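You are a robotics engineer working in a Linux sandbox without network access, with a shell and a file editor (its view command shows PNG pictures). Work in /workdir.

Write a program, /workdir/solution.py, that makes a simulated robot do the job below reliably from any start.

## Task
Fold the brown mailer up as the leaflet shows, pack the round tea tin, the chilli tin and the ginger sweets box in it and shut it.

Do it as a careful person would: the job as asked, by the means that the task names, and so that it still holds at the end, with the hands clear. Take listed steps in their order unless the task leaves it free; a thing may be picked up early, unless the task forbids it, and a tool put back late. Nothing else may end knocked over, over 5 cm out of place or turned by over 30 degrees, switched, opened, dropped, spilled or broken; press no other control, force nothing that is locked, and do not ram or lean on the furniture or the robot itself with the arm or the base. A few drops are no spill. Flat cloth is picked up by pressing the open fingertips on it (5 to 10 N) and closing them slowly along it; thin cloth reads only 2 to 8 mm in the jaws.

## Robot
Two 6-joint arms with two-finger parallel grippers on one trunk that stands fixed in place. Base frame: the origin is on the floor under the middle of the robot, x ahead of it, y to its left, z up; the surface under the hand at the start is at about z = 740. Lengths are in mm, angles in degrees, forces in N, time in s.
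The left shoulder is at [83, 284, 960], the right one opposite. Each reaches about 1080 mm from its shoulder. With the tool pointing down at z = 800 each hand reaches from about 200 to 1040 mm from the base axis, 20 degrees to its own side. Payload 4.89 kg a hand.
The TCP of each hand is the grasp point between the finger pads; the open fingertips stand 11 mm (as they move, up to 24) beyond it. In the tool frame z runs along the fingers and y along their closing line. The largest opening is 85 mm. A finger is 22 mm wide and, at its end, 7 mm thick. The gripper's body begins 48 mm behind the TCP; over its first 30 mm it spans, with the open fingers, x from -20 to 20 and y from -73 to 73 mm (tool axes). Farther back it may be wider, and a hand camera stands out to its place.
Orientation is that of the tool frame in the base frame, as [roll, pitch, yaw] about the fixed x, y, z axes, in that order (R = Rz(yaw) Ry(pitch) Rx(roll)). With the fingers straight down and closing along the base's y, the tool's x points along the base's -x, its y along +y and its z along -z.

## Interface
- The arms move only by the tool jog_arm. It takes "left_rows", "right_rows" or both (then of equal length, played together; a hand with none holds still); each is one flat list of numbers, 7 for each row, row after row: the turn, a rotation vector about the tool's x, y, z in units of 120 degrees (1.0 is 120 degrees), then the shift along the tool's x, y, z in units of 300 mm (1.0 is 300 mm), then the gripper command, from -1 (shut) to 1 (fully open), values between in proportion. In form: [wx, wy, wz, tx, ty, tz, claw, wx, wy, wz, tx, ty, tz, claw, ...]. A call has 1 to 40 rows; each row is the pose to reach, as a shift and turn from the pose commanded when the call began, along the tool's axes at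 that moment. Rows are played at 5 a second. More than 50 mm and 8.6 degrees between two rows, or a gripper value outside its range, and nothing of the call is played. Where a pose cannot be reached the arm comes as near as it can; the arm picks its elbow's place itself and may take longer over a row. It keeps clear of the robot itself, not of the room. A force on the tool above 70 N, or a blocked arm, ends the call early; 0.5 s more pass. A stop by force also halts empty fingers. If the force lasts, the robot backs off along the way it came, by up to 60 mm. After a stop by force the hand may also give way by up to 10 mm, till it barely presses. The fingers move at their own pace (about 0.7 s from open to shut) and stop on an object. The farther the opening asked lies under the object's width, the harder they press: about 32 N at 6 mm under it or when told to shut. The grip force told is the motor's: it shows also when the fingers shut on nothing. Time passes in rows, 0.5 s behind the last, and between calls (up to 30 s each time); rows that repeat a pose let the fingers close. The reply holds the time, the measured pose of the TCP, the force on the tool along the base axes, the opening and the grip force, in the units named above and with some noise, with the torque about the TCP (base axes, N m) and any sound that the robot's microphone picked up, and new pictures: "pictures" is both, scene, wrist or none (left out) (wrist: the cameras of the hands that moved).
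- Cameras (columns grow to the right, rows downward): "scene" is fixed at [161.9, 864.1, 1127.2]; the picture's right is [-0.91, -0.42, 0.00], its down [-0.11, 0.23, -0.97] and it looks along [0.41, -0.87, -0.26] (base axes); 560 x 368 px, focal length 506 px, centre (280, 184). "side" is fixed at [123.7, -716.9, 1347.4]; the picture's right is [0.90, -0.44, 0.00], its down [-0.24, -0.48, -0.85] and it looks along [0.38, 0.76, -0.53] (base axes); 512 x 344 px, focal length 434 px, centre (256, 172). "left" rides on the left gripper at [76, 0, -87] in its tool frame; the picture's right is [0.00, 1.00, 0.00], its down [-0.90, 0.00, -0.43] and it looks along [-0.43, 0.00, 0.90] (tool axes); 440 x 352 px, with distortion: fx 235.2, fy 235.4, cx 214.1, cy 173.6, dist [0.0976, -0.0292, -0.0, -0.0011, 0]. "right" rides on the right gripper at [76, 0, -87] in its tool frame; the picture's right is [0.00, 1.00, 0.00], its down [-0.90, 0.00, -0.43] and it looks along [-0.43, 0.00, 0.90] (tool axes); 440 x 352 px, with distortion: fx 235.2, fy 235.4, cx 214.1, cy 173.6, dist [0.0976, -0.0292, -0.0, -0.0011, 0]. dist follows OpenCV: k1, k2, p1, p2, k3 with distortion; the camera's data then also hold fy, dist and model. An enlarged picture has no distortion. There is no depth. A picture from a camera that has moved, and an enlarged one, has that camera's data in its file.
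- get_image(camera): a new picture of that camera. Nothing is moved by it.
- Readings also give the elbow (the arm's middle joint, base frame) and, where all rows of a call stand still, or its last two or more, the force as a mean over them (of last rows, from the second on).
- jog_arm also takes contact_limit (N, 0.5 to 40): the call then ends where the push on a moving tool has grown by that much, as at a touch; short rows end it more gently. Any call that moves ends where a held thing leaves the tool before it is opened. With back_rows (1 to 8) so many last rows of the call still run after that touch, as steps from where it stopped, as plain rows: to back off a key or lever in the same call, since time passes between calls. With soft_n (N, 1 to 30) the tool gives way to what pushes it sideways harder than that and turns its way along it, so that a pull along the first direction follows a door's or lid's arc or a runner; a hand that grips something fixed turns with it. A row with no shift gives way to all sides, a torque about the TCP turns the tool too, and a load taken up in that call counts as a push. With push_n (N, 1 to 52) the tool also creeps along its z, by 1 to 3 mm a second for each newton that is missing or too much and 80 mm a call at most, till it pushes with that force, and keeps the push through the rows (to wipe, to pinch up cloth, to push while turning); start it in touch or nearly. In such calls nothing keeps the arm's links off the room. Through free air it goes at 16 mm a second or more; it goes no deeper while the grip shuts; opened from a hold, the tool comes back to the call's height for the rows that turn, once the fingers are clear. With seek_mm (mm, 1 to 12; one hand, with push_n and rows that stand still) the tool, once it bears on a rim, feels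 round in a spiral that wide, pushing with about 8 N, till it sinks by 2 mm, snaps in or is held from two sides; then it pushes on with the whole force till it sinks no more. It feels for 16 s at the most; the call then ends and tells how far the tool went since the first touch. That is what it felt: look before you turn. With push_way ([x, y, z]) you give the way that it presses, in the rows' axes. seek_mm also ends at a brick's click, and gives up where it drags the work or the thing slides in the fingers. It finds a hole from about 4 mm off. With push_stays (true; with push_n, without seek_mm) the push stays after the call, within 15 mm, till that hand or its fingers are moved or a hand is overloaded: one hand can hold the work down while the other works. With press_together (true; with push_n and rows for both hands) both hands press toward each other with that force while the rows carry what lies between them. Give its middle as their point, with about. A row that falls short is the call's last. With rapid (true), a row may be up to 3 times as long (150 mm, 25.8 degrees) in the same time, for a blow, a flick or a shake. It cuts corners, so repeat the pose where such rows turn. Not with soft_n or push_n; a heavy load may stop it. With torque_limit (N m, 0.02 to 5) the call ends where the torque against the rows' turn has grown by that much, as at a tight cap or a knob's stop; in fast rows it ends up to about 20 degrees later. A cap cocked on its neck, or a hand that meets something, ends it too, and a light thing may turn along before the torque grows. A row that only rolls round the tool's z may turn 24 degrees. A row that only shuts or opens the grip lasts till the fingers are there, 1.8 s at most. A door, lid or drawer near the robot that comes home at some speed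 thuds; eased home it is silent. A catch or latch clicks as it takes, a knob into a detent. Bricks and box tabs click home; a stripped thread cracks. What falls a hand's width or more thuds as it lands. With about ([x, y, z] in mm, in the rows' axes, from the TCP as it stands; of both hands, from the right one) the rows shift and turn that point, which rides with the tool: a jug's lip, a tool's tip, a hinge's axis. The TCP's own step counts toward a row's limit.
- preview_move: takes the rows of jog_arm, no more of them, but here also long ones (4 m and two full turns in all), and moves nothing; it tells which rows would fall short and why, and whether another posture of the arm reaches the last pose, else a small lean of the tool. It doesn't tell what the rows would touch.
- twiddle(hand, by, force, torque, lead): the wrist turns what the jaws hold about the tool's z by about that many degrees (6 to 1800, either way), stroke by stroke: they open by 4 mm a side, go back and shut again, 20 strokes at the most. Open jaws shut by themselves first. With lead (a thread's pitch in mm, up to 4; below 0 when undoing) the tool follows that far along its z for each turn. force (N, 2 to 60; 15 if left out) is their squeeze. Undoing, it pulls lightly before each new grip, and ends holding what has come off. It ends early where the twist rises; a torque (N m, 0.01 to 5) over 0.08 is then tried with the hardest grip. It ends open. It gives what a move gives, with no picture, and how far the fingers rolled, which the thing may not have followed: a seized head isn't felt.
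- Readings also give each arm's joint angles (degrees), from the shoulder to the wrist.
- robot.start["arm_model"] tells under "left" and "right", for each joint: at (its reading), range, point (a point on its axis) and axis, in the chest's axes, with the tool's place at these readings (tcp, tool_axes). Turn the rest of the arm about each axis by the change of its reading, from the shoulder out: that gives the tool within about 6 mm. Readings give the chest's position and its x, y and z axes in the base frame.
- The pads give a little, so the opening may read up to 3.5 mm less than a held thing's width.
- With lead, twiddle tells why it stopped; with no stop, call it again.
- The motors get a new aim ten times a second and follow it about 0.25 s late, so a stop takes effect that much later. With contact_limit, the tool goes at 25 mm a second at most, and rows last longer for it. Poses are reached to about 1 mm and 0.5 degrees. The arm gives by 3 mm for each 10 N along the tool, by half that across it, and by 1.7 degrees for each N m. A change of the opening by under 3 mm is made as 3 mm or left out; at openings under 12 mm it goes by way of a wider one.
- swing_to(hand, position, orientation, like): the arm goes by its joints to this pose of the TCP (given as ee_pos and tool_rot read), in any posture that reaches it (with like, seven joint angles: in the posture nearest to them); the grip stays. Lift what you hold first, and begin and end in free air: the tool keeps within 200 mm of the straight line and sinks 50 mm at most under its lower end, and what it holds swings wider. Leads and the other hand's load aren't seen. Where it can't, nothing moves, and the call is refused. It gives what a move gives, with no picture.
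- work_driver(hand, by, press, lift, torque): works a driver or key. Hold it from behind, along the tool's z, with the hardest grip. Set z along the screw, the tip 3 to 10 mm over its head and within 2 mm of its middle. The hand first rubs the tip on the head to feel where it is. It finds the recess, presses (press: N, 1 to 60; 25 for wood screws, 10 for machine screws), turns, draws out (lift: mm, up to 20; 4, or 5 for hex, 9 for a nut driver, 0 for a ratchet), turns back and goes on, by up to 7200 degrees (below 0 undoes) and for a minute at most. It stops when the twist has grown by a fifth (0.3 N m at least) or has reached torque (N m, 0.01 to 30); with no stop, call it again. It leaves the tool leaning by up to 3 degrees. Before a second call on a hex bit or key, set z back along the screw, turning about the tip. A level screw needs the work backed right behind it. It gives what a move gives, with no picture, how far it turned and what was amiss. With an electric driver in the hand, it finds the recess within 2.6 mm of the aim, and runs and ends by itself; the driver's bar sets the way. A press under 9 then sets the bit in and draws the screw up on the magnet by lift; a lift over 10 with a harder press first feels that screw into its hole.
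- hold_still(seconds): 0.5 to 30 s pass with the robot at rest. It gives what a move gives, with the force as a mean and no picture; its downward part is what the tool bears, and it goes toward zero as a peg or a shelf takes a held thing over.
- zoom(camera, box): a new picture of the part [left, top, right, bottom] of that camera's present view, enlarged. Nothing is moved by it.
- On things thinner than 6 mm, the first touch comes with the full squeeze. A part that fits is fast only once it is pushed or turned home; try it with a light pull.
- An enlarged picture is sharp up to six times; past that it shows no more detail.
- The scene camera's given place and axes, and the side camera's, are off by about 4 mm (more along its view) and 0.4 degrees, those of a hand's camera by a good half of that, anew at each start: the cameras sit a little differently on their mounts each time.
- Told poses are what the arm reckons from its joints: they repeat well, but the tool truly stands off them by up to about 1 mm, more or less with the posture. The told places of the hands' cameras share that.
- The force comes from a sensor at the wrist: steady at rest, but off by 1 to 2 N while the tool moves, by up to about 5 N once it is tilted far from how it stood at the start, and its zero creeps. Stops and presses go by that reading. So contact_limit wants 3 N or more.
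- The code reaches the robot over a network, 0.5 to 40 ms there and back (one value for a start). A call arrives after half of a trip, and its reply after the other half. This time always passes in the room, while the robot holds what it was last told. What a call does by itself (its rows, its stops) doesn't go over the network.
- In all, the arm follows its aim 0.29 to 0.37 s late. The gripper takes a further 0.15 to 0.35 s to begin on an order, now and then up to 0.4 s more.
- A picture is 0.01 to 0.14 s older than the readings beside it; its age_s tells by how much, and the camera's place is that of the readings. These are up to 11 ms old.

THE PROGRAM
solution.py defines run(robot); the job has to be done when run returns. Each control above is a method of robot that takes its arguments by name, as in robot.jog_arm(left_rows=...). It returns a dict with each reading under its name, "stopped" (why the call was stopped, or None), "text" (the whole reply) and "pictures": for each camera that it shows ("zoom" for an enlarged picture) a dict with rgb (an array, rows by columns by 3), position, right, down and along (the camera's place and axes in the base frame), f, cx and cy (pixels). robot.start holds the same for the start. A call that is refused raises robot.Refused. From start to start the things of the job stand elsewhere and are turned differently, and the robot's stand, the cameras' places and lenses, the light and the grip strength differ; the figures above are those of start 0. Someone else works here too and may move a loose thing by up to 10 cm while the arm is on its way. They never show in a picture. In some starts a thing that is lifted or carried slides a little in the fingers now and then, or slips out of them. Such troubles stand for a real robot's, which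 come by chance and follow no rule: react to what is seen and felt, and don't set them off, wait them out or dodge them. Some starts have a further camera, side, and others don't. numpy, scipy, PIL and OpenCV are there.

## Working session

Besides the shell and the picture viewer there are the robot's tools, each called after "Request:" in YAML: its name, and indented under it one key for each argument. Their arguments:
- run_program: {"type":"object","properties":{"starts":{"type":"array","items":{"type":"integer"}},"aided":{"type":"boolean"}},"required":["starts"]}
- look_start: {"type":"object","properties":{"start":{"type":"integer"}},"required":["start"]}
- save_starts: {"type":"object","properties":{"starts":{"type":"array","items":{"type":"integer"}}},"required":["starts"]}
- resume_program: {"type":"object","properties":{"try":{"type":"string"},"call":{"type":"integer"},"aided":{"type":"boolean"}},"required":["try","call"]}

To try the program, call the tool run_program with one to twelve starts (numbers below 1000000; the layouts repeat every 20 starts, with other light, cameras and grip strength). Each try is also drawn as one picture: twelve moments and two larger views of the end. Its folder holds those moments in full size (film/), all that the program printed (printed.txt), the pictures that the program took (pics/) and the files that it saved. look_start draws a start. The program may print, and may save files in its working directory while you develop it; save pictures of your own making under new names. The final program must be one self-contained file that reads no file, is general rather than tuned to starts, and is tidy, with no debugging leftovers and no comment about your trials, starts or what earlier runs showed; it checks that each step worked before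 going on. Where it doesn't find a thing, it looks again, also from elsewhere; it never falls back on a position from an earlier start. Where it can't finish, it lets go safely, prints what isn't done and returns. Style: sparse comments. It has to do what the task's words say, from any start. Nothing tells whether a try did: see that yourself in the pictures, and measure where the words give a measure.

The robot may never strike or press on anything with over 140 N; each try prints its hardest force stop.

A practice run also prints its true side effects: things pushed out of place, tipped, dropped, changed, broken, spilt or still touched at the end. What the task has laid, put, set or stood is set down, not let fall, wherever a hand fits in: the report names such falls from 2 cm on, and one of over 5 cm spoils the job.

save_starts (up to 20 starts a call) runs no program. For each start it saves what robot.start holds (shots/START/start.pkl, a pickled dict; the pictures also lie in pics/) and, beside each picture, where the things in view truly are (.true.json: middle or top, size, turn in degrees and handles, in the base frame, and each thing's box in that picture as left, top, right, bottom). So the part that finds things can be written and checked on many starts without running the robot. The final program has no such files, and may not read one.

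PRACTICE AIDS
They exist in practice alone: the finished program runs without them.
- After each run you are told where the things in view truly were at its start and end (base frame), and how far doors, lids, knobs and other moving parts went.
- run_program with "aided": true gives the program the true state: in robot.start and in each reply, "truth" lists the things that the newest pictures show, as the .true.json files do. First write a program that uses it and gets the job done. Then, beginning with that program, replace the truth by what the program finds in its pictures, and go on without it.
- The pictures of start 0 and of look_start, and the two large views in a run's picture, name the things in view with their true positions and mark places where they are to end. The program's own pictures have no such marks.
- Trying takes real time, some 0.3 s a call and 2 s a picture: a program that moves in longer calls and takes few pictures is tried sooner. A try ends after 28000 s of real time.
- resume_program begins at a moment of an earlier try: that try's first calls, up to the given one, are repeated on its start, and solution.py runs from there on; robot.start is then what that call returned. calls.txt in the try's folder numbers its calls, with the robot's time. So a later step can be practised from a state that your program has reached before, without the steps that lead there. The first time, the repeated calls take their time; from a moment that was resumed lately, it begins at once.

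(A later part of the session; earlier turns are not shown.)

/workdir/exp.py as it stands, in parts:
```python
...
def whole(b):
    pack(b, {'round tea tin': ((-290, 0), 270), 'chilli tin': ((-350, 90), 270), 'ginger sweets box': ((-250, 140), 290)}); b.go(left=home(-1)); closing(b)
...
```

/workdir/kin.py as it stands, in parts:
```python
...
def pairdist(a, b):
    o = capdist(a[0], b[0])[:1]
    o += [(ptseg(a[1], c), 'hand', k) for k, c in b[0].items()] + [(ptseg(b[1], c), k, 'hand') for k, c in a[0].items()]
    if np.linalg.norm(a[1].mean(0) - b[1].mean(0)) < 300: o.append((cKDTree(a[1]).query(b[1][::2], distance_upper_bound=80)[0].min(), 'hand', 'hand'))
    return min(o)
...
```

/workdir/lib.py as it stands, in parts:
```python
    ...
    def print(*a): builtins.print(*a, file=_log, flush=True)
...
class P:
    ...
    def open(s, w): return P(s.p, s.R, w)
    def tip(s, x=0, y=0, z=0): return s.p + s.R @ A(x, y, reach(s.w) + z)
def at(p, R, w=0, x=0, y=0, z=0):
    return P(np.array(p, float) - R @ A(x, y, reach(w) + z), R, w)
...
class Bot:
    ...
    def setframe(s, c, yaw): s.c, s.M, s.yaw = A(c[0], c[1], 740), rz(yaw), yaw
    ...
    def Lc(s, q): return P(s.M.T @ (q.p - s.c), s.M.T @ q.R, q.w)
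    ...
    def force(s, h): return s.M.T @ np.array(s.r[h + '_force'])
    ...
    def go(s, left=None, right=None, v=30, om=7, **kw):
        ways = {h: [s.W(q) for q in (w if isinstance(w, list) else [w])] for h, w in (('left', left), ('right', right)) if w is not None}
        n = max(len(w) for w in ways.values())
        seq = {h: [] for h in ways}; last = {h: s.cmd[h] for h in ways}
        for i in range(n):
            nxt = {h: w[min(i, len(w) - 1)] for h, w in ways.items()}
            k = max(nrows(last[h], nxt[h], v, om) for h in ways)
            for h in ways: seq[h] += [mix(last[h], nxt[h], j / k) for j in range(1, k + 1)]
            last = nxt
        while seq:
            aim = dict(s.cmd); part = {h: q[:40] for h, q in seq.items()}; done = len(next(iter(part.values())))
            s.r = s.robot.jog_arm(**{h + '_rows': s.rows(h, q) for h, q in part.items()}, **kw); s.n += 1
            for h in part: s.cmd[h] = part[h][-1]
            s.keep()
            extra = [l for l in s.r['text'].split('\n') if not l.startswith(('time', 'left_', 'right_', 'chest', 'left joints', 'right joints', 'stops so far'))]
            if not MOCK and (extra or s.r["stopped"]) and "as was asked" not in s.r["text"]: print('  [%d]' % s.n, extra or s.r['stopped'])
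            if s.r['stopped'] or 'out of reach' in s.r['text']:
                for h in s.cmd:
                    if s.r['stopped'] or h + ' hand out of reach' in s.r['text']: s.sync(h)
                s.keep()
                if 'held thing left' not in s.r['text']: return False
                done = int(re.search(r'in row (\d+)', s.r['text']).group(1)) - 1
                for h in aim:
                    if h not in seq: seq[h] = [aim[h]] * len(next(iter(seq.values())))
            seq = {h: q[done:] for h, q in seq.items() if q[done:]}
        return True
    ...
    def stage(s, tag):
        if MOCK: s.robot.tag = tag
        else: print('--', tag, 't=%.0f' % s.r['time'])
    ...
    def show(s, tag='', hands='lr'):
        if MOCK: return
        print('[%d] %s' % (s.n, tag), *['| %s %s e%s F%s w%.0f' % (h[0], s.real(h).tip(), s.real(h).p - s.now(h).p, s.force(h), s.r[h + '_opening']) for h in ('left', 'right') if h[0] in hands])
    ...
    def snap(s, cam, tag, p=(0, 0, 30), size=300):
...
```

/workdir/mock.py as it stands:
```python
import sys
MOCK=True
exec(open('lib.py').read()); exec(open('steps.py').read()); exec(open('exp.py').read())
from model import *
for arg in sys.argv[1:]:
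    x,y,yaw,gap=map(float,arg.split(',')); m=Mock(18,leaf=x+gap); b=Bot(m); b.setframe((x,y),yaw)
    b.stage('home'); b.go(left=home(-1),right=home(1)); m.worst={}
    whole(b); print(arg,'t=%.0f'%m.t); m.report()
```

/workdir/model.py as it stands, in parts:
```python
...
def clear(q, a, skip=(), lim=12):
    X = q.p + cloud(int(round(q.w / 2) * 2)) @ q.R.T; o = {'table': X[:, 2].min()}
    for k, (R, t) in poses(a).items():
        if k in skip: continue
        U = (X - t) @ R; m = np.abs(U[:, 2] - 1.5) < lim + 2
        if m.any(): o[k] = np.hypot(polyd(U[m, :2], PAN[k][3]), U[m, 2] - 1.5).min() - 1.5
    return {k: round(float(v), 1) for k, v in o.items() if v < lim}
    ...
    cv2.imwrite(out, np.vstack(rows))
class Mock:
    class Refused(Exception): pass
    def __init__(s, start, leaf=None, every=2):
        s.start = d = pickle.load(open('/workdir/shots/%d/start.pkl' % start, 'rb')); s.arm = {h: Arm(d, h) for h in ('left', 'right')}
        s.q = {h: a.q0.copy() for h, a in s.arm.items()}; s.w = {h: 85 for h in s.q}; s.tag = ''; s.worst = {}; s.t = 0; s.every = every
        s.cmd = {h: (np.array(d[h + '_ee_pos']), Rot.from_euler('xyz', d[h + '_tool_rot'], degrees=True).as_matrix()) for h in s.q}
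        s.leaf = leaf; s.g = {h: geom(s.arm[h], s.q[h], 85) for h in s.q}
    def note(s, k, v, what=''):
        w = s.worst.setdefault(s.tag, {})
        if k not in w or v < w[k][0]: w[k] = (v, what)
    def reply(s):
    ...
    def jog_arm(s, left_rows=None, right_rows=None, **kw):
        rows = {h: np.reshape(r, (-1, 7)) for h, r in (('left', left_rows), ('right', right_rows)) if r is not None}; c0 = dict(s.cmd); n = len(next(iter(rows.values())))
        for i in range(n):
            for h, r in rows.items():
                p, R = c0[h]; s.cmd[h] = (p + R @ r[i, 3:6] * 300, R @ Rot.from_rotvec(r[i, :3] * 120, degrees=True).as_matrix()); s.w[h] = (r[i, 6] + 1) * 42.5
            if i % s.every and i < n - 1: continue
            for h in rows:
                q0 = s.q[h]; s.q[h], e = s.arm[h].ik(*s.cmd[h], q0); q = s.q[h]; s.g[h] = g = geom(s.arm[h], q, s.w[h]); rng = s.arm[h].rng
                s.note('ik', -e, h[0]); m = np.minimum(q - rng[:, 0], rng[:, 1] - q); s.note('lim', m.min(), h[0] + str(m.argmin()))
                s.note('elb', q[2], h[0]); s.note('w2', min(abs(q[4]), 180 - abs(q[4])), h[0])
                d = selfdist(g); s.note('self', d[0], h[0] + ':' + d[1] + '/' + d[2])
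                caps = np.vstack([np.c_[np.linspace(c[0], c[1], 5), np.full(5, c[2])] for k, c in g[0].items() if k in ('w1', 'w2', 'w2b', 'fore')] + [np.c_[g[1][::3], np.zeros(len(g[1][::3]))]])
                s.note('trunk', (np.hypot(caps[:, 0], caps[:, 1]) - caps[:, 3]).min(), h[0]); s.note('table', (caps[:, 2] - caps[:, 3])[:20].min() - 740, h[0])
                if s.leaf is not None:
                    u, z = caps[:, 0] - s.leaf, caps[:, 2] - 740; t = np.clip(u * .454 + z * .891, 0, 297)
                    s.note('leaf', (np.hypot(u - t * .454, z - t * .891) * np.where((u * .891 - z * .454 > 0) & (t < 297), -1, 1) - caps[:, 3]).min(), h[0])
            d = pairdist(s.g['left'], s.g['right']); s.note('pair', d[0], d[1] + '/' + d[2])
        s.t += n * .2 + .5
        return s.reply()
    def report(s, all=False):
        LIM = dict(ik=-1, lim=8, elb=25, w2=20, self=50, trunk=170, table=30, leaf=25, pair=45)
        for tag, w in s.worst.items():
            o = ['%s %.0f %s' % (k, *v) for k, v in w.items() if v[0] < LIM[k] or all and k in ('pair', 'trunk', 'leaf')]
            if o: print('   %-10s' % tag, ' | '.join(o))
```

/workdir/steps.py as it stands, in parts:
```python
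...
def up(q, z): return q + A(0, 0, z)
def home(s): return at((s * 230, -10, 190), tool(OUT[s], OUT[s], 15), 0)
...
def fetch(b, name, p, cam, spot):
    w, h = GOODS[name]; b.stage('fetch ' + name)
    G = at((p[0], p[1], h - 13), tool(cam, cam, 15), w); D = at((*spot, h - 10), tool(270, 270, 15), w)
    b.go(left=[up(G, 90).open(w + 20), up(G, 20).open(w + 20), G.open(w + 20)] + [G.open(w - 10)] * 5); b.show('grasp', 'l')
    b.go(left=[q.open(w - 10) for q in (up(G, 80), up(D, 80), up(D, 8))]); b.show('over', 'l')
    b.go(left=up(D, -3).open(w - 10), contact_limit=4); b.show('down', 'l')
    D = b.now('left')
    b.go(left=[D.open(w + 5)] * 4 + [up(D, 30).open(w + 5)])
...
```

View /workdir/v/m.png

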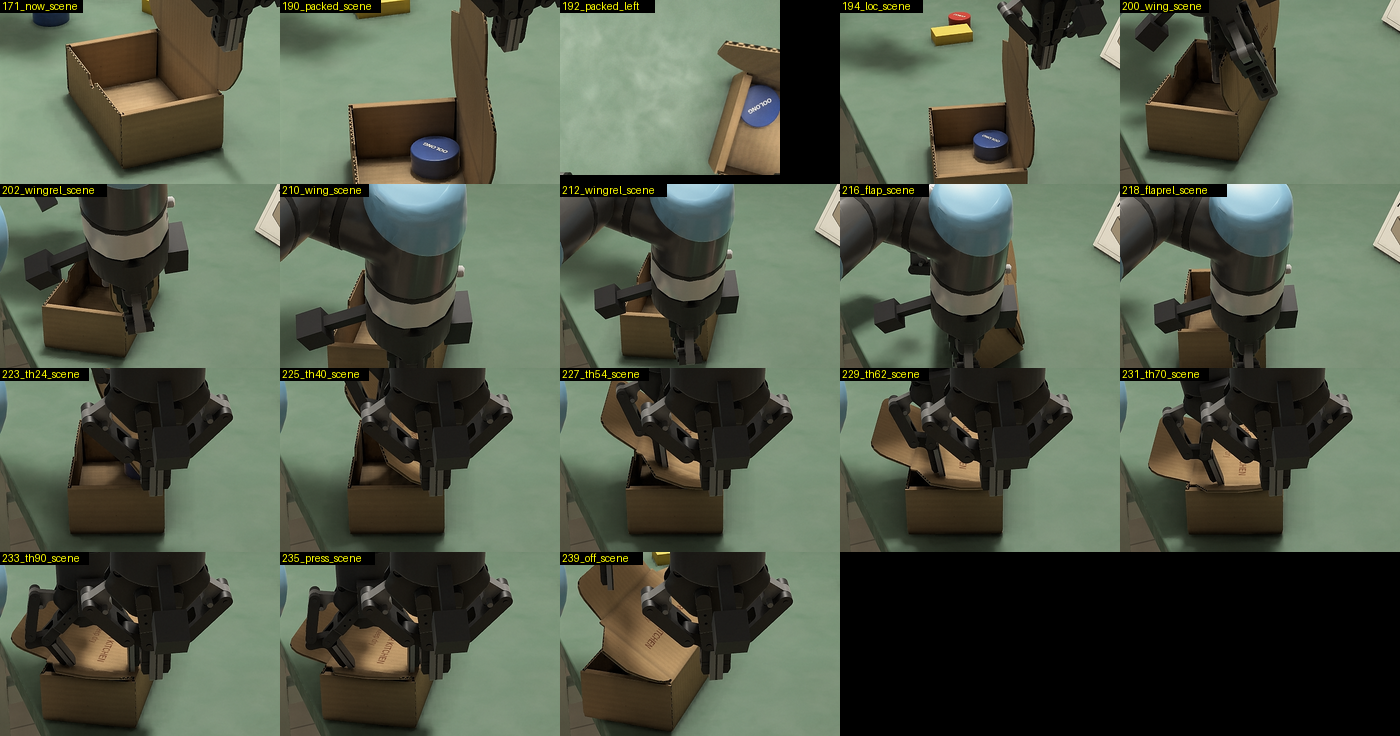

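```bash
cd /workdir && python3 - <<'E'
s=open('steps.py').read()
s=s.replace("""    b.go(left=[up(G, 90).open(w + 20), up(G, 20).open(w + 20), G.open(w + 20)] + [G.open(w - 10)] * 5); b.show('grasp', 'l')
    b.go(left=[q.open(w - 10) for q in (up(G, 80), up(D, 80), up(D, 8))]); b.show('over', 'l')
""","""    V = at((-190, -5, h + 70), D.R, w)
    b.go(left=[V.open(w + 20), up(G, 80).open(w + 20), up(G, 20).open(w + 20), G.open(w + 20)] + [G.open(w - 10)] * 5); b.show('grasp', 'l')
    b.go(left=[q.open(w - 10) for q in (up(G, 80), V, up(D, 80), up(D, 8))]); b.show('over', 'l')
""")
s=s.replace("b.go(left=up(D, -3).open(w - 10), contact_limit=4)","b.go(left=up(D, -5).open(w - 10), contact_limit=4)")
open('steps.py','w').write(s)
s=open('lib.py').read()
s=s.replace("""            if s.r['stopped'] or 'out of reach' in s.r['text']:
""","""            if not MOCK and max(np.linalg.norm(s.force(h)) for h in s.cmd) > 42: s.show('HARD'); s.snap('scene', 'hard', (0, 0, 60), 450); raise RuntimeError('hard')
            if s.r['stopped'] or 'out of reach' in s.r['text']:
""")
open('lib.py','w').write(s)
s=open('model.py').read()
s=s.replace("""            d = pairdist(""","""            st = s.states(s.tag) if s.states else None
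            for h in rows if st else ():
                for k, v in clear(s.bot.Lc(s.P(*s.cmd[h], s.w[h])), st[0], st[1], 6).items(): s.note('hit ' + k, v, h[0] + str(s.bot.Lc(s.P(*s.cmd[h], s.w[h])).tip().round()))
            d = pairdist(""")
s=s.replace("if v[0] < LIM[k] or","if v[0] < LIM.get(k, 3) or").replace("class Mock:\n","class Mock:\n    states = None\n")
open('model.py','w').write(s)
open('mock.py','w').write('''import sys
MOCK=True
exec(open('lib.py').read()); exec(open('steps.py').read()); exec(open('exp.py').read())
from model import *
TRAY=dict(front=89,back=89,Rfe=90,Rbe=90,Lfe=90,Lbe=90,Rout=90,Rtop=90,Rin=90,Lout=90,Ltop=90,Lin=90)
def states(t):
    if t.startswith('fetch'): return TRAY,()
    if t=='wing+1': return TRAY,('Rwing',)
    if t=='wing-1': return dict(TRAY,Rwing=82),('Lwing',)
    if t=='flap': return dict(TRAY,Rwing=82,Lwing=82),('flap',)
for arg in sys.argv[1:]:
    x,y,yaw,gap=map(float,arg.split(',')); m=Mock(18,leaf=x+gap); b=Bot(m); b.setframe((x,y),yaw); m.bot=b; m.P=P; m.states=states
    b.stage('home'); b.go(left=home(-1),right=home(1)); m.worst={}
    whole(b); print(arg,'t=%.0f'%m.t); m.report()
''')
E
python3 mock.py 475,-140,-90,300
```

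```text
475,-140,-90,300 t=163
   fetch round tea tin hit table 3 l[-17.0 23.0 6.0] | hit base -0 l[-17.0 23.0 6.0]
   fetch ginger sweets box hit table 1 l[20.0 1.0 4.0] | hit base -1 l[20.0 1.0 4.0] | hit Rtop 2 l[20.0 1.0 6.0] | hit Rin 2 l[20.0 1.0 6.0]
   fetch chilli tin hit base 2 l[-12.0 -13.0 8.0] | hit Ltop -1 l[-80.0 -12.0 58.0] | hit Lout -1 l[-80.0 -12.0 58.0] | hit Lin -1 l[-80.0 -12.0 58.0] | hit Lfe 0 l[-80.0 -12.0 58.0]
   wing+1     hit Rtop -1 r[80.0 -12.0 58.0] | hit Rout -1 r[80.0 -12.0 58.0] | hit Rin -1 r[80.0 -12.0 58.0] | hit Rfe 0 r[80.0 -12.0 58.0]
   flap       self 42 l:fore/hand
```

Request:
resume_program:
  try: "043_start18"
  call: 170
  aided: true

```text
start 18: the program ran to its end; ended at 605 s after 67 calls; force stops 0; side effects: parcel flap is still touched; picture: runs/045_start18/film.png
truly, at the start (base frame, mm): brown mailer middle [460.0, -147.0, 741.0], turned -88.0 degrees; round tea tin middle [468.0, 153.0, 751.0], turned 128.0 degrees; brown mailer inside top [464.0, -147.0, 743.0], turned -88.0 degrees; chilli tin middle [572.0, 208.0, 752.0], turned 128.0 degrees; ginger sweets box middle [619.0, 106.0, 750.0], turned -68.0 degrees; brown mailer right back ear middle [546.0, -253.0, 741.0], turned to 0.0 degrees (shut 90.0, open 0.0); brown mailer right lid wing middle [629.0, -240.0, 741.0], turned to 0.0 degrees (shut 90.0, open 0.0); brown mailer right outer wall middle [464.0, -265.0, 741.0], turned to -0.0 degrees (shut 90.0, open 0.0); brown mailer right wall top middle [465.0, -298.0, 741.0], turned to 0.0 degrees (shut 90.0, open 0.0); brown mailer right inner wall middle [467.0, -330.0, 741.0], turned to 0.0 degrees (shut 90.0, open 0.0); brown mailer back wall middle [543.0,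 -144.0, 741.0], turned to -0.0 degrees (shut 90.0, open 0.0); brown mailer lid middle [625.0, -141.0, 741.0], turned to -0.0 degrees (shut 90.0, open 0.0); brown mailer right front ear middle [382.0, -259.0, 741.0], turned to -0.0 degrees (shut 90.0, open 0.0); brown mailer tuck flap middle [703.0, -138.0, 741.0], turned to -0.0 degrees (shut 90.0, open 0.0); brown mailer front wall middle [377.0, -150.0, 741.0], turned to 0.0 degrees (shut 90.0, open 0.0); mailer leaflet middle [864.0, -226.0, 873.0], turned -85.0 degrees
truly, at the end (base frame, mm): brown mailer middle [456.0, 134.0, 745.0], turned -89.0 degrees; round tea tin middle [480.0, 171.0, 756.0], turned 137.0 degrees; brown mailer inside top [460.0, 134.0, 746.0], turned -89.0 degrees; chilli tin middle [449.0, 133.0, 758.0], turned 130.0 degrees; ginger sweets box middle [466.0, 77.0, 758.0], turned 0.0 degrees; brown mailer tuck flap middle [467.0, 140.0, 926.0], turned to -23.6 degrees (shut 90.0, open 0.0); brown mailer lid middle [488.0, 138.0, 852.0], turned to 22.0 degrees (shut 90.0, open 0.0); brown mailer right lid wing middle [485.0, 40.0, 854.0], turned to 11.2 degrees (shut 90.0, open 0.0); brown mailer right wall top middle [456.0, 51.0, 806.0], turned to 93.8 degrees (shut 90.0, open 0.0); brown mailer left lid wing middle [487.0, 236.0, 849.0], turned to -0.8 degrees (shut 90.0, open 0.0); brown mailer right inner wall middle [456.0, 54.0, 777.0], turned to 85.5 degrees (shut 90.0, open 0.0); brown mailer right outer wall middle [456.0, 46.0, 777.0], turned to 89.6 degrees (shut 90.0, open 0.0); brown mailer right front ear middle [426.0, 49.0, 776.0], turned to 89.5 degrees (shut 90.0, open 0.0); brown mailer back wall middle [509.0, 135.0, 774.0], turned to 91.2 degrees (shut 90.0, open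 0.0); brown mailer front wall middle [401.0, 134.0, 774.0], turned to 89.6 degrees (shut 90.0, open 0.0); brown mailer left wall top middle [455.0, 221.0, 801.0], turned to 90.0 degrees (shut 90.0, open 0.0)
truly, parts that move: brown mailer right back ear turns from 90 (shut) to 0 (open) degrees: 0 at the start, 0 to 89.5 on the way, 89.5 at the end; brown mailer right lid wing turns from 90 (shut) to 0 (open) degrees: 0 at the start, 0 to 27.3 on the way, 11.2 at the end; brown mailer right outer wall turns from 90 (shut) to 0 (open) degrees: -0 at the start, -0 to 89.6 on the way, 89.6 at the end; brown mailer right wall top turns from 90 (shut) to 0 (open) degrees: 0 at the start, 0 to 96 on the way, 93.8 at the end; brown mailer right inner wall turns from 90 (shut) to 0 (open) degrees: 0 at the start, 0 to 86.6 on the way, 85.5 at the end; brown mailer back wall turns from 90 (shut) to 0 (open) degrees: -0 at the start, -0 to 91.3 on the way, 91.2 at the end; brown mailer lid turns from 90 (shut) to 0 (open) degrees: -0 at the start, -1 to 34.6 on the way, 22 at the end; brown mailer right front ear turns from 90 (shut) to 0 (open) degrees: -0 at the start, -0 to 89.5 on the way, 89.5 at the end
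```

```bash
cd /workdir && ./L | cut -c1-300; ./M 5 0.5
```

```text
/workdir/runs/045_start18
   <171 now> box [1.0 1.0 1.0 0.0 0.0], Lback ear 90, Lfront ear 90, Linner 91, Louter 90, Ltop 88, Rfront ear 90, Rinner 86, Router 90, Rtop 93
-- fetch round tea tin t=420
[172] grasp | l [-294.9 -9.6 8.4] e[0.1 0.5 -0.5] F[-0.4 -0.1 0.9] w49
[173] over | l [-16.8 22.0 20.0] e[0.2 -1.0 0.1] F[-0.8 0.1 0.7] w49
[174] down | l [-16.8 22.4 12.0] e[0.0 0.0 0.0] F[-1.2 0.1 0.9] w49
[177] nudged | l [-4.2 22.7 99.8] e[-0.3 -0.4 -0.2] F[-0.2 -0.3 0.6] w0
-- fetch ginger sweets box t=441
[178] grasp | l [-247.4 142.1 6.8] e[0.7 1.1 -0.2] F[-0.4 0.0 0.6] w42
[179] over | l [19.4 1.3 17.7] e[-0.7 0.3 -0.3] F[-0.7 0.0 0.7] w42
[180] down | l [19.7 1.2 9.9] e[0.0 0.0 0.0] F[-1.1 0.1 1.1] w42
[183] nudged | l [10.7 -0.8 100.0] e[-0.3 -0.8 -0.0] F[-0.8 0.4 0.2] w0
-- fetch chilli tin t=462
[184] grasp | l [-350.1 92.5 11.1] e[-0.2 -1.5 0.1] F[-0.9 0.5 1.0] w43
[185] over | l [-11.7 -13.3 21.6] e[0.2 -0.3 -0.4] F[-1.1 0.4 -0.1] w43
[186] down | l [-11.8 -13.1 14.3] e[0.0 0.0 0.0] F[-0.5 0.4 0.9] w43
   <190 packed> 
   <192 packed> front 89
{'round tea tin': (array([-44.0, 23.0, 14.0]), 220.0), 'chilli tin': (array([-12.0, -12.0, 15.0]), 218.0), 'ginger sweets box': (array([49.0, -1.0, 13.0]), 89.0)}
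MARK packed 193
   <194 loc> 
-- wing+1 t=493
[197] wing | r [51.5 29.0 108.5] e[-0.2 0.0 0.4] F[0.9 -1.4 -1.0] w0
   <199 wing> box [-92.0 -15.0 1.0 -18.0 0.0], back 91, Linner 89, Ltop 90, lid 3
   <201 wingrel> 
MARK rwing 206
-- wing-1 t=523
[207] wing | l [-51.9 28.1 108.1] e[-0.2 -0.9 0.0] F[-1.4 0.6 0.6] w0
   <209 wing> box [-87.0 15.0 1.0 -37.0 0.0], lid -0
   <211 wingrel> 
MARK lwing 211
-- flap t=541
[212] grasp | l [-9.9 55.0 188.5] e[0.2 0.0 -0.3] F[-0.9 -0.2 -0.6] w0
[213] folded | l [-10.2 46.6 175.2] e[-0.0 -3.2 6.2] F[-3.2 -3.0 14.9] w0
   <214 flap> box [-114.0 6.0 10.0 -36.0 9.0], lid 35, Rlid wing 3, tuck flap -116
   <216 flaprel> box [-116.0 6.0 1.0 -36.0 0.0], lid 14, Rlid wing 1, tuck flap -60
MARK flap 218
-- shut t=558
[220] th 24 | l [0.0 2.4 153.4] e[0.1 -0.2 -0.1] F[-0.2 0.3 0.0] w39
   <221 th24> 
[222] th 40 | l [0.1 -14.1 120.5] e[0.1 -0.4 0.1] F[-0.5 0.7 0.3] w39
   <223 th40> box [-118.0 2.0 1.0 -39.0 0.0], lid 16
[224] th 54 | l [0.5 -15.6 96.6] e[0.6 -0.8 1.6] F[-0.5 -0.4 5.9] w45
   <225 th54> box [-121.0 -1.0 2.0 -42.0 1.0], Rlid wing 4
[226] th 62 | l [0.8 -19.0 88.2] e[0.8 -1.6 4.1] F[-0.4 -3.3 9.3] w50
   <227 th62> box [-122.0 -29.0 6.0 -24.0 5.0], lid 31, Rlid wing 25
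[228] th 70 | l [2.9 -19.0 81.7] e[3.0 -1.4 9.0] F[4.0 -2.4 19.2] w54
   <229 th70> box [-122.0 -28.0 5.0 -19.0 3.0], lid 34, Rinner 84, Rlid wing 27, Rtop 96
MARK in 229
[230] th 90 | l [0.5 -55.1 62.1] e[0.6 -0.1 0.0] F[0.1 -0.0 0.1] w80
   <231 th90> box [-137.0 -27.0 2.0 -33.0 0.0], lid 16, Rlid wing 11
[232] press | l [0.7 -55.3 58.1] e[0.8 -0.3 0.0] F[0.2 0.1 1.0] w80
   <233 press> 
[235] off | l [0.1 -54.8 171.7] e[0.2 0.2 -0.4] F[0.1 -0.4 -0.4] w80
   <236 off> Rtop 94
MARK shut 237
```

View /workdir/v/m.png

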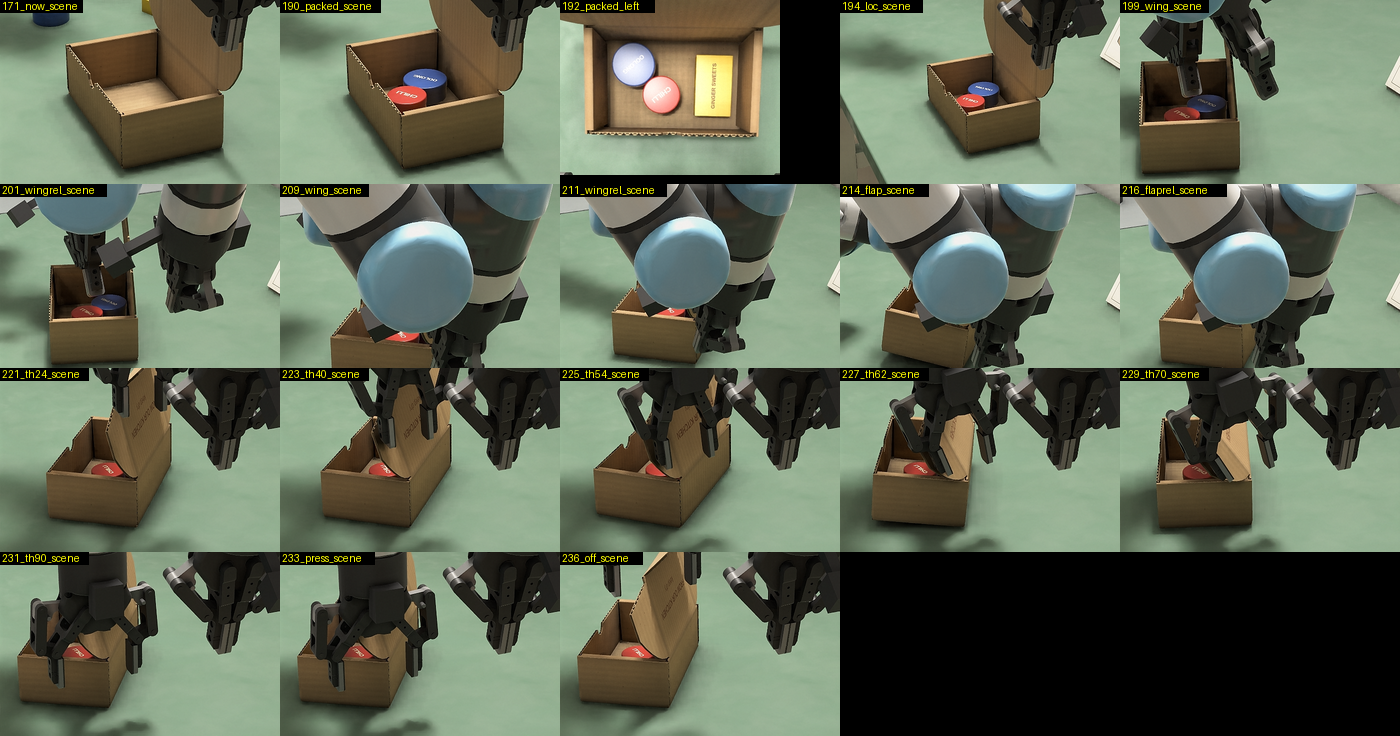

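```bash
cd /workdir && ls && cat solution.py && cat lib.py
```

```text
L
M
exp.py
geo.py
h.py
kin.py
lay.py
lib.py
mock.py
model.py
mont.py
pics
rect.py
res.pkl
runs
shots
solution.py
start0
steps.py
t1.py
t2.py
t3.py
t4.py
t5.py
t6.py
t7.py
t8.py
t9.py
tab.py
v
def run(robot):
    g = {}
    for f in ('lib.py', 'steps.py', 'exp.py'):
        src = open('/workdir/' + f).read()
        open(f, 'w').write(src)
        exec(compile(src, f, 'exec'), g)
    try: g['run'](robot)
    except Exception:
        import traceback; g['print'](traceback.format_exc()[-700:])
import re, numpy as np, pickle, time, json, os
from scipy.spatial.transform import Rotation as Rot
from PIL import Image
np.set_printoptions(precision=1, suppress=True, linewidth=200, formatter={'float': lambda x: '%.1f' % x})
MOCK = globals().get('MOCK', False)
_log = open('log.txt', 'a') if not MOCK else None
if _log:
    import builtins
    def print(*a): builtins.print(*a, file=_log, flush=True)
A = lambda *v: np.array(v, float)
def rx(a): return Rot.from_euler('x', a, degrees=True).as_matrix()
def ry(a): return Rot.from_euler('y', a, degrees=True).as_matrix()
def rz(a): return Rot.from_euler('z', a, degrees=True).as_matrix()
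def sind(a): return np.sin(np.radians(a))
def cosd(a): return np.cos(np.radians(a))
def tool(cam, lean=0, tilt=0):
    """Fingers down, camera toward azimuth cam, then the body leant by tilt toward azimuth lean."""
    return rz(lean) @ ry(tilt) @ rz(cam - lean) @ np.diag([1., -1, -1])
def reach(w):
    return 11 + np.sqrt(57.5**2 - (37 - (85 - w) / 2)**2) - 44
class P:
    def __init__(s, p, R, w): s.p, s.R, s.w = np.array(p, float), np.array(R, float), float(w)
    def __add__(s, d): return P(s.p + d, s.R, s.w)
    def open(s, w): return P(s.p, s.R, w)
    def tip(s, x=0, y=0, z=0): return s.p + s.R @ A(x, y, reach(s.w) + z)
def at(p, R, w=0, x=0, y=0, z=0):
    return P(np.array(p, float) - R @ A(x, y, reach(w) + z), R, w)
def mix(a, b, t):
    v = Rot.from_matrix(a.R.T @ b.R).as_rotvec()
    return P(a.p + (b.p - a.p) * t, a.R @ Rot.from_rotvec(v * t).as_matrix(), a.w + (b.w - a.w) * t)
def nrows(a, b, v, om):
    return int(np.ceil(max(np.linalg.norm(b.p - a.p) / v, np.degrees(Rot.from_matrix(a.R.T @ b.R).magnitude()) / om, 1e-3)))
class Bot:
    def __init__(s, robot):
        s.robot = robot; s.r = robot.start; s.cmd = {}; s.n = 0
        s.c, s.M = np.zeros(3), np.eye(3)
        for h in ('left', 'right'): s.sync(h); s.cmd[h].w = min(85, max(0, s.r[h + '_opening']))
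    def setframe(s, c, yaw): s.c, s.M, s.yaw = A(c[0], c[1], 740), rz(yaw), yaw
    def meas(s, h): return P(s.r[h + '_ee_pos'], Rot.from_euler('xyz', s.r[h + '_tool_rot'], degrees=True).as_matrix(), s.r[h + '_opening'])
    def sync(s, h):
        w = s.cmd[h].w if h in s.cmd else 85
        s.cmd[h] = s.meas(h).open(w)
    def W(s, q): return P(s.c + s.M @ q.p, s.M @ q.R, q.w)
    def Lc(s, q): return P(s.M.T @ (q.p - s.c), s.M.T @ q.R, q.w)
    def now(s, h): return s.Lc(s.cmd[h])
    def real(s, h): return s.Lc(s.meas(h))
    def force(s, h): return s.M.T @ np.array(s.r[h + '_force'])
    def rows(s, h, seq):
        c = s.cmd[h]; out = []
        for q in seq:
            out += list(Rot.from_matrix(c.R.T @ q.R).as_rotvec(degrees=True) / 120) + list(c.R.T @ (q.p - c.p) / 300) + [min(1, max(-1, q.w / 42.5 - 1))]
        return [float(x) for x in out]
    def go(s, left=None, right=None, v=30, om=7, **kw):
        ways = {h: [s.W(q) for q in (w if isinstance(w, list) else [w])] for h, w in (('left', left), ('right', right)) if w is not None}
        n = max(len(w) for w in ways.values())
        seq = {h: [] for h in ways}; last = {h: s.cmd[h] for h in ways}
        for i in range(n):
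            nxt = {h: w[min(i, len(w) - 1)] for h, w in ways.items()}
            k = max(nrows(last[h], nxt[h], v, om) for h in ways)
            for h in ways: seq[h] += [mix(last[h], nxt[h], j / k) for j in range(1, k + 1)]
            last = nxt
        while seq:
            aim = dict(s.cmd); part = {h: q[:40] for h, q in seq.items()}; done = len(next(iter(part.values())))
            s.r = s.robot.jog_arm(**{h + '_rows': s.rows(h, q) for h, q in part.items()}, **kw); s.n += 1
            for h in part: s.cmd[h] = part[h][-1]
            s.keep()
            extra = [l for l in s.r['text'].split('\n') if not l.startswith(('time', 'left_', 'right_', 'chest', 'left joints', 'right joints', 'stops so far'))]
            if not MOCK and (extra or s.r["stopped"]) and "as was asked" not in s.r["text"]: print('  [%d]' % s.n, extra or s.r['stopped'])
            if not MOCK and max(np.linalg.norm(s.force(h)) for h in s.cmd) > 42: s.show('HARD'); s.snap('scene', 'hard', (0, 0, 60), 450); raise RuntimeError('hard')
            if s.r['stopped'] or 'out of reach' in s.r['text']:
                for h in s.cmd:
                    if s.r['stopped'] or h + ' hand out of reach' in s.r['text']: s.sync(h)
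                s.keep()
                if 'held thing left' not in s.r['text']: return False
                done = int(re.search(r'in row (\d+)', s.r['text']).group(1)) - 1
                for h in aim:
                    if h not in seq: seq[h] = [aim[h]] * len(next(iter(seq.values())))
            seq = {h: q[done:] for h, q in seq.items() if q[done:]}
        return True
    def wait(s, t=0.5): s.r = s.robot.hold_still(seconds=t); s.n += 1
    def stage(s, tag):
        if MOCK: s.robot.tag = tag
        else: print('--', tag, 't=%.0f' % s.r['time'])
    def mark(s, tag):
        if MOCK: return
        pickle.dump(dict(n=s.n, cmd={h: (q.p, q.R, q.w) for h, q in s.cmd.items()}, c=s.c, yaw=s.yaw), open('mark_%s.pkl' % tag, 'wb')); print('MARK', tag, s.n)
    def keep(s):
        if not MOCK:
            with open('cmds.pkl', 'ab') as f: pickle.dump(dict(n=s.n, cmd={h: (q.p, q.R, q.w) for h, q in s.cmd.items()}, c=s.c, yaw=s.yaw), f)
    def load(s, run, tag):
        if isinstance(tag, str): d = pickle.load(open('/workdir/runs/%s/mark_%s.pkl' % (run, tag), 'rb'))
        else:
            f = open('/workdir/runs/%s/cmds.pkl' % run, 'rb')
            while f.peek(1):
                e = pickle.load(f)
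                if e['n'] <= tag: d = e
            d['n'] = tag
        s.n = d['n']; s.cmd = {h: P(*q) for h, q in d['cmd'].items()}; s.setframe(d['c'], d['yaw'])
    def show(s, tag='', hands='lr'):
        if MOCK: return
        print('[%d] %s' % (s.n, tag), *['| %s %s e%s F%s w%.0f' % (h[0], s.real(h).tip(), s.real(h).p - s.now(h).p, s.force(h), s.r[h + '_opening']) for h in ('left', 'right') if h[0] in hands])
    def campose(s, cam):
        if cam in ('left', 'right'):
            q = s.meas(cam); ax = lambda *v: q.R @ A(*v)
            return dict(position=q.p + ax(76, 0, -87), right=ax(0, 1, 0), down=ax(-.9028, 0, -.4301), along=ax(-.4301, 0, .9028), f=235, cx=214, cy=174, size=(440, 352))
        p = s.fixed[cam]; return p
    def snap(s, cam, tag, p=(0, 0, 30), size=300):
        if MOCK: return
        c = s.campose(cam); d = s.c + s.M @ A(*p) - c['position']; z = d @ c['along']
        u, v = c['f'] * d @ c['right'] / z + c['cx'], c['f'] * d @ c['down'] / z + c['cy']
        Wd, Ht = c['size']; a = min(Wd / 2, c['f'] * size / z / 2); b = a * Ht / Wd
        u = min(max(u, a), Wd - a); v = min(max(v, b), Ht - b)
        r = s.robot.zoom(camera=cam, box=[int(u - a), int(v - b), int(u + a), int(v + b)]); s.n += 1
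        os.makedirs('s', exist_ok=True)
        Image.fromarray(r['pictures']['zoom']['rgb']).save('s/%03d_%s_%s.png' % (s.n, tag, cam))
        s.truth = {t['name']: t for t in r.get('truth', [])}
        o = []; seen = s.__dict__.setdefault('seen', {})
        for k, t in sorted(s.truth.items()):
            if 'now' in t:
                if abs(t['now'] - seen.get(k, 0)) > 1.5: o.append('%s %.0f' % (k[13:].replace('right ', 'R').replace('left ', 'L').replace(' wall', '').replace('wall ', ''), t['now'])); seen[k] = t['now']
            elif k == 'brown mailer':
                v = np.r_[s.M.T @ (A(*t['centre']) - s.c), t['yaw'] - s.yaw, t['tilt']]
                if abs(v - seen.get(k, 99)).max() > 1.2: o.insert(0, 'box %s' % v); seen[k] = v
        print('   <%d %s>' % (s.n, tag), ', '.join(o))
        return r
def setup(robot, start):
    b = Bot(robot)
    d = pickle.load(open('/workdir/shots/%d/start.pkl' % start, 'rb'))
    b.fixed = {k: dict(p, size=p['rgb'].shape[1::-1]) for k, p in d['pictures'].items() if k in ('scene', 'side')}
    T = {}
    for k in d['pictures']:
        for t in json.load(open('/workdir/shots/%d/pics/000_%s.true.json' % (start, k)))['things']: T[t['name']] = t
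    c = A(*T['brown mailer']['centre']); v = A(*T['brown mailer tuck flap']['centre']) - c
    b.setframe(c, np.degrees(np.arctan2(v[1], v[0])) - 90); b.T = T
    return b
def relocate(b, cam='scene', tag='loc'):
    if MOCK: return
    b.snap(cam, tag, (0, 0, 40), 420)
    if 'brown mailer' not in b.truth: print('no truth'); return
    t = b.truth['brown mailer']; ax = [v for k, v in b.truth.items() if k.endswith(('front wall', 'back wall'))]
    yaw = t['yaw'] + 180 * round((b.yaw - t['yaw']) / 180)
    b.setframe(t['centre'], yaw)
def ang(b, name): return b.truth['brown mailer ' + name]['now']
```

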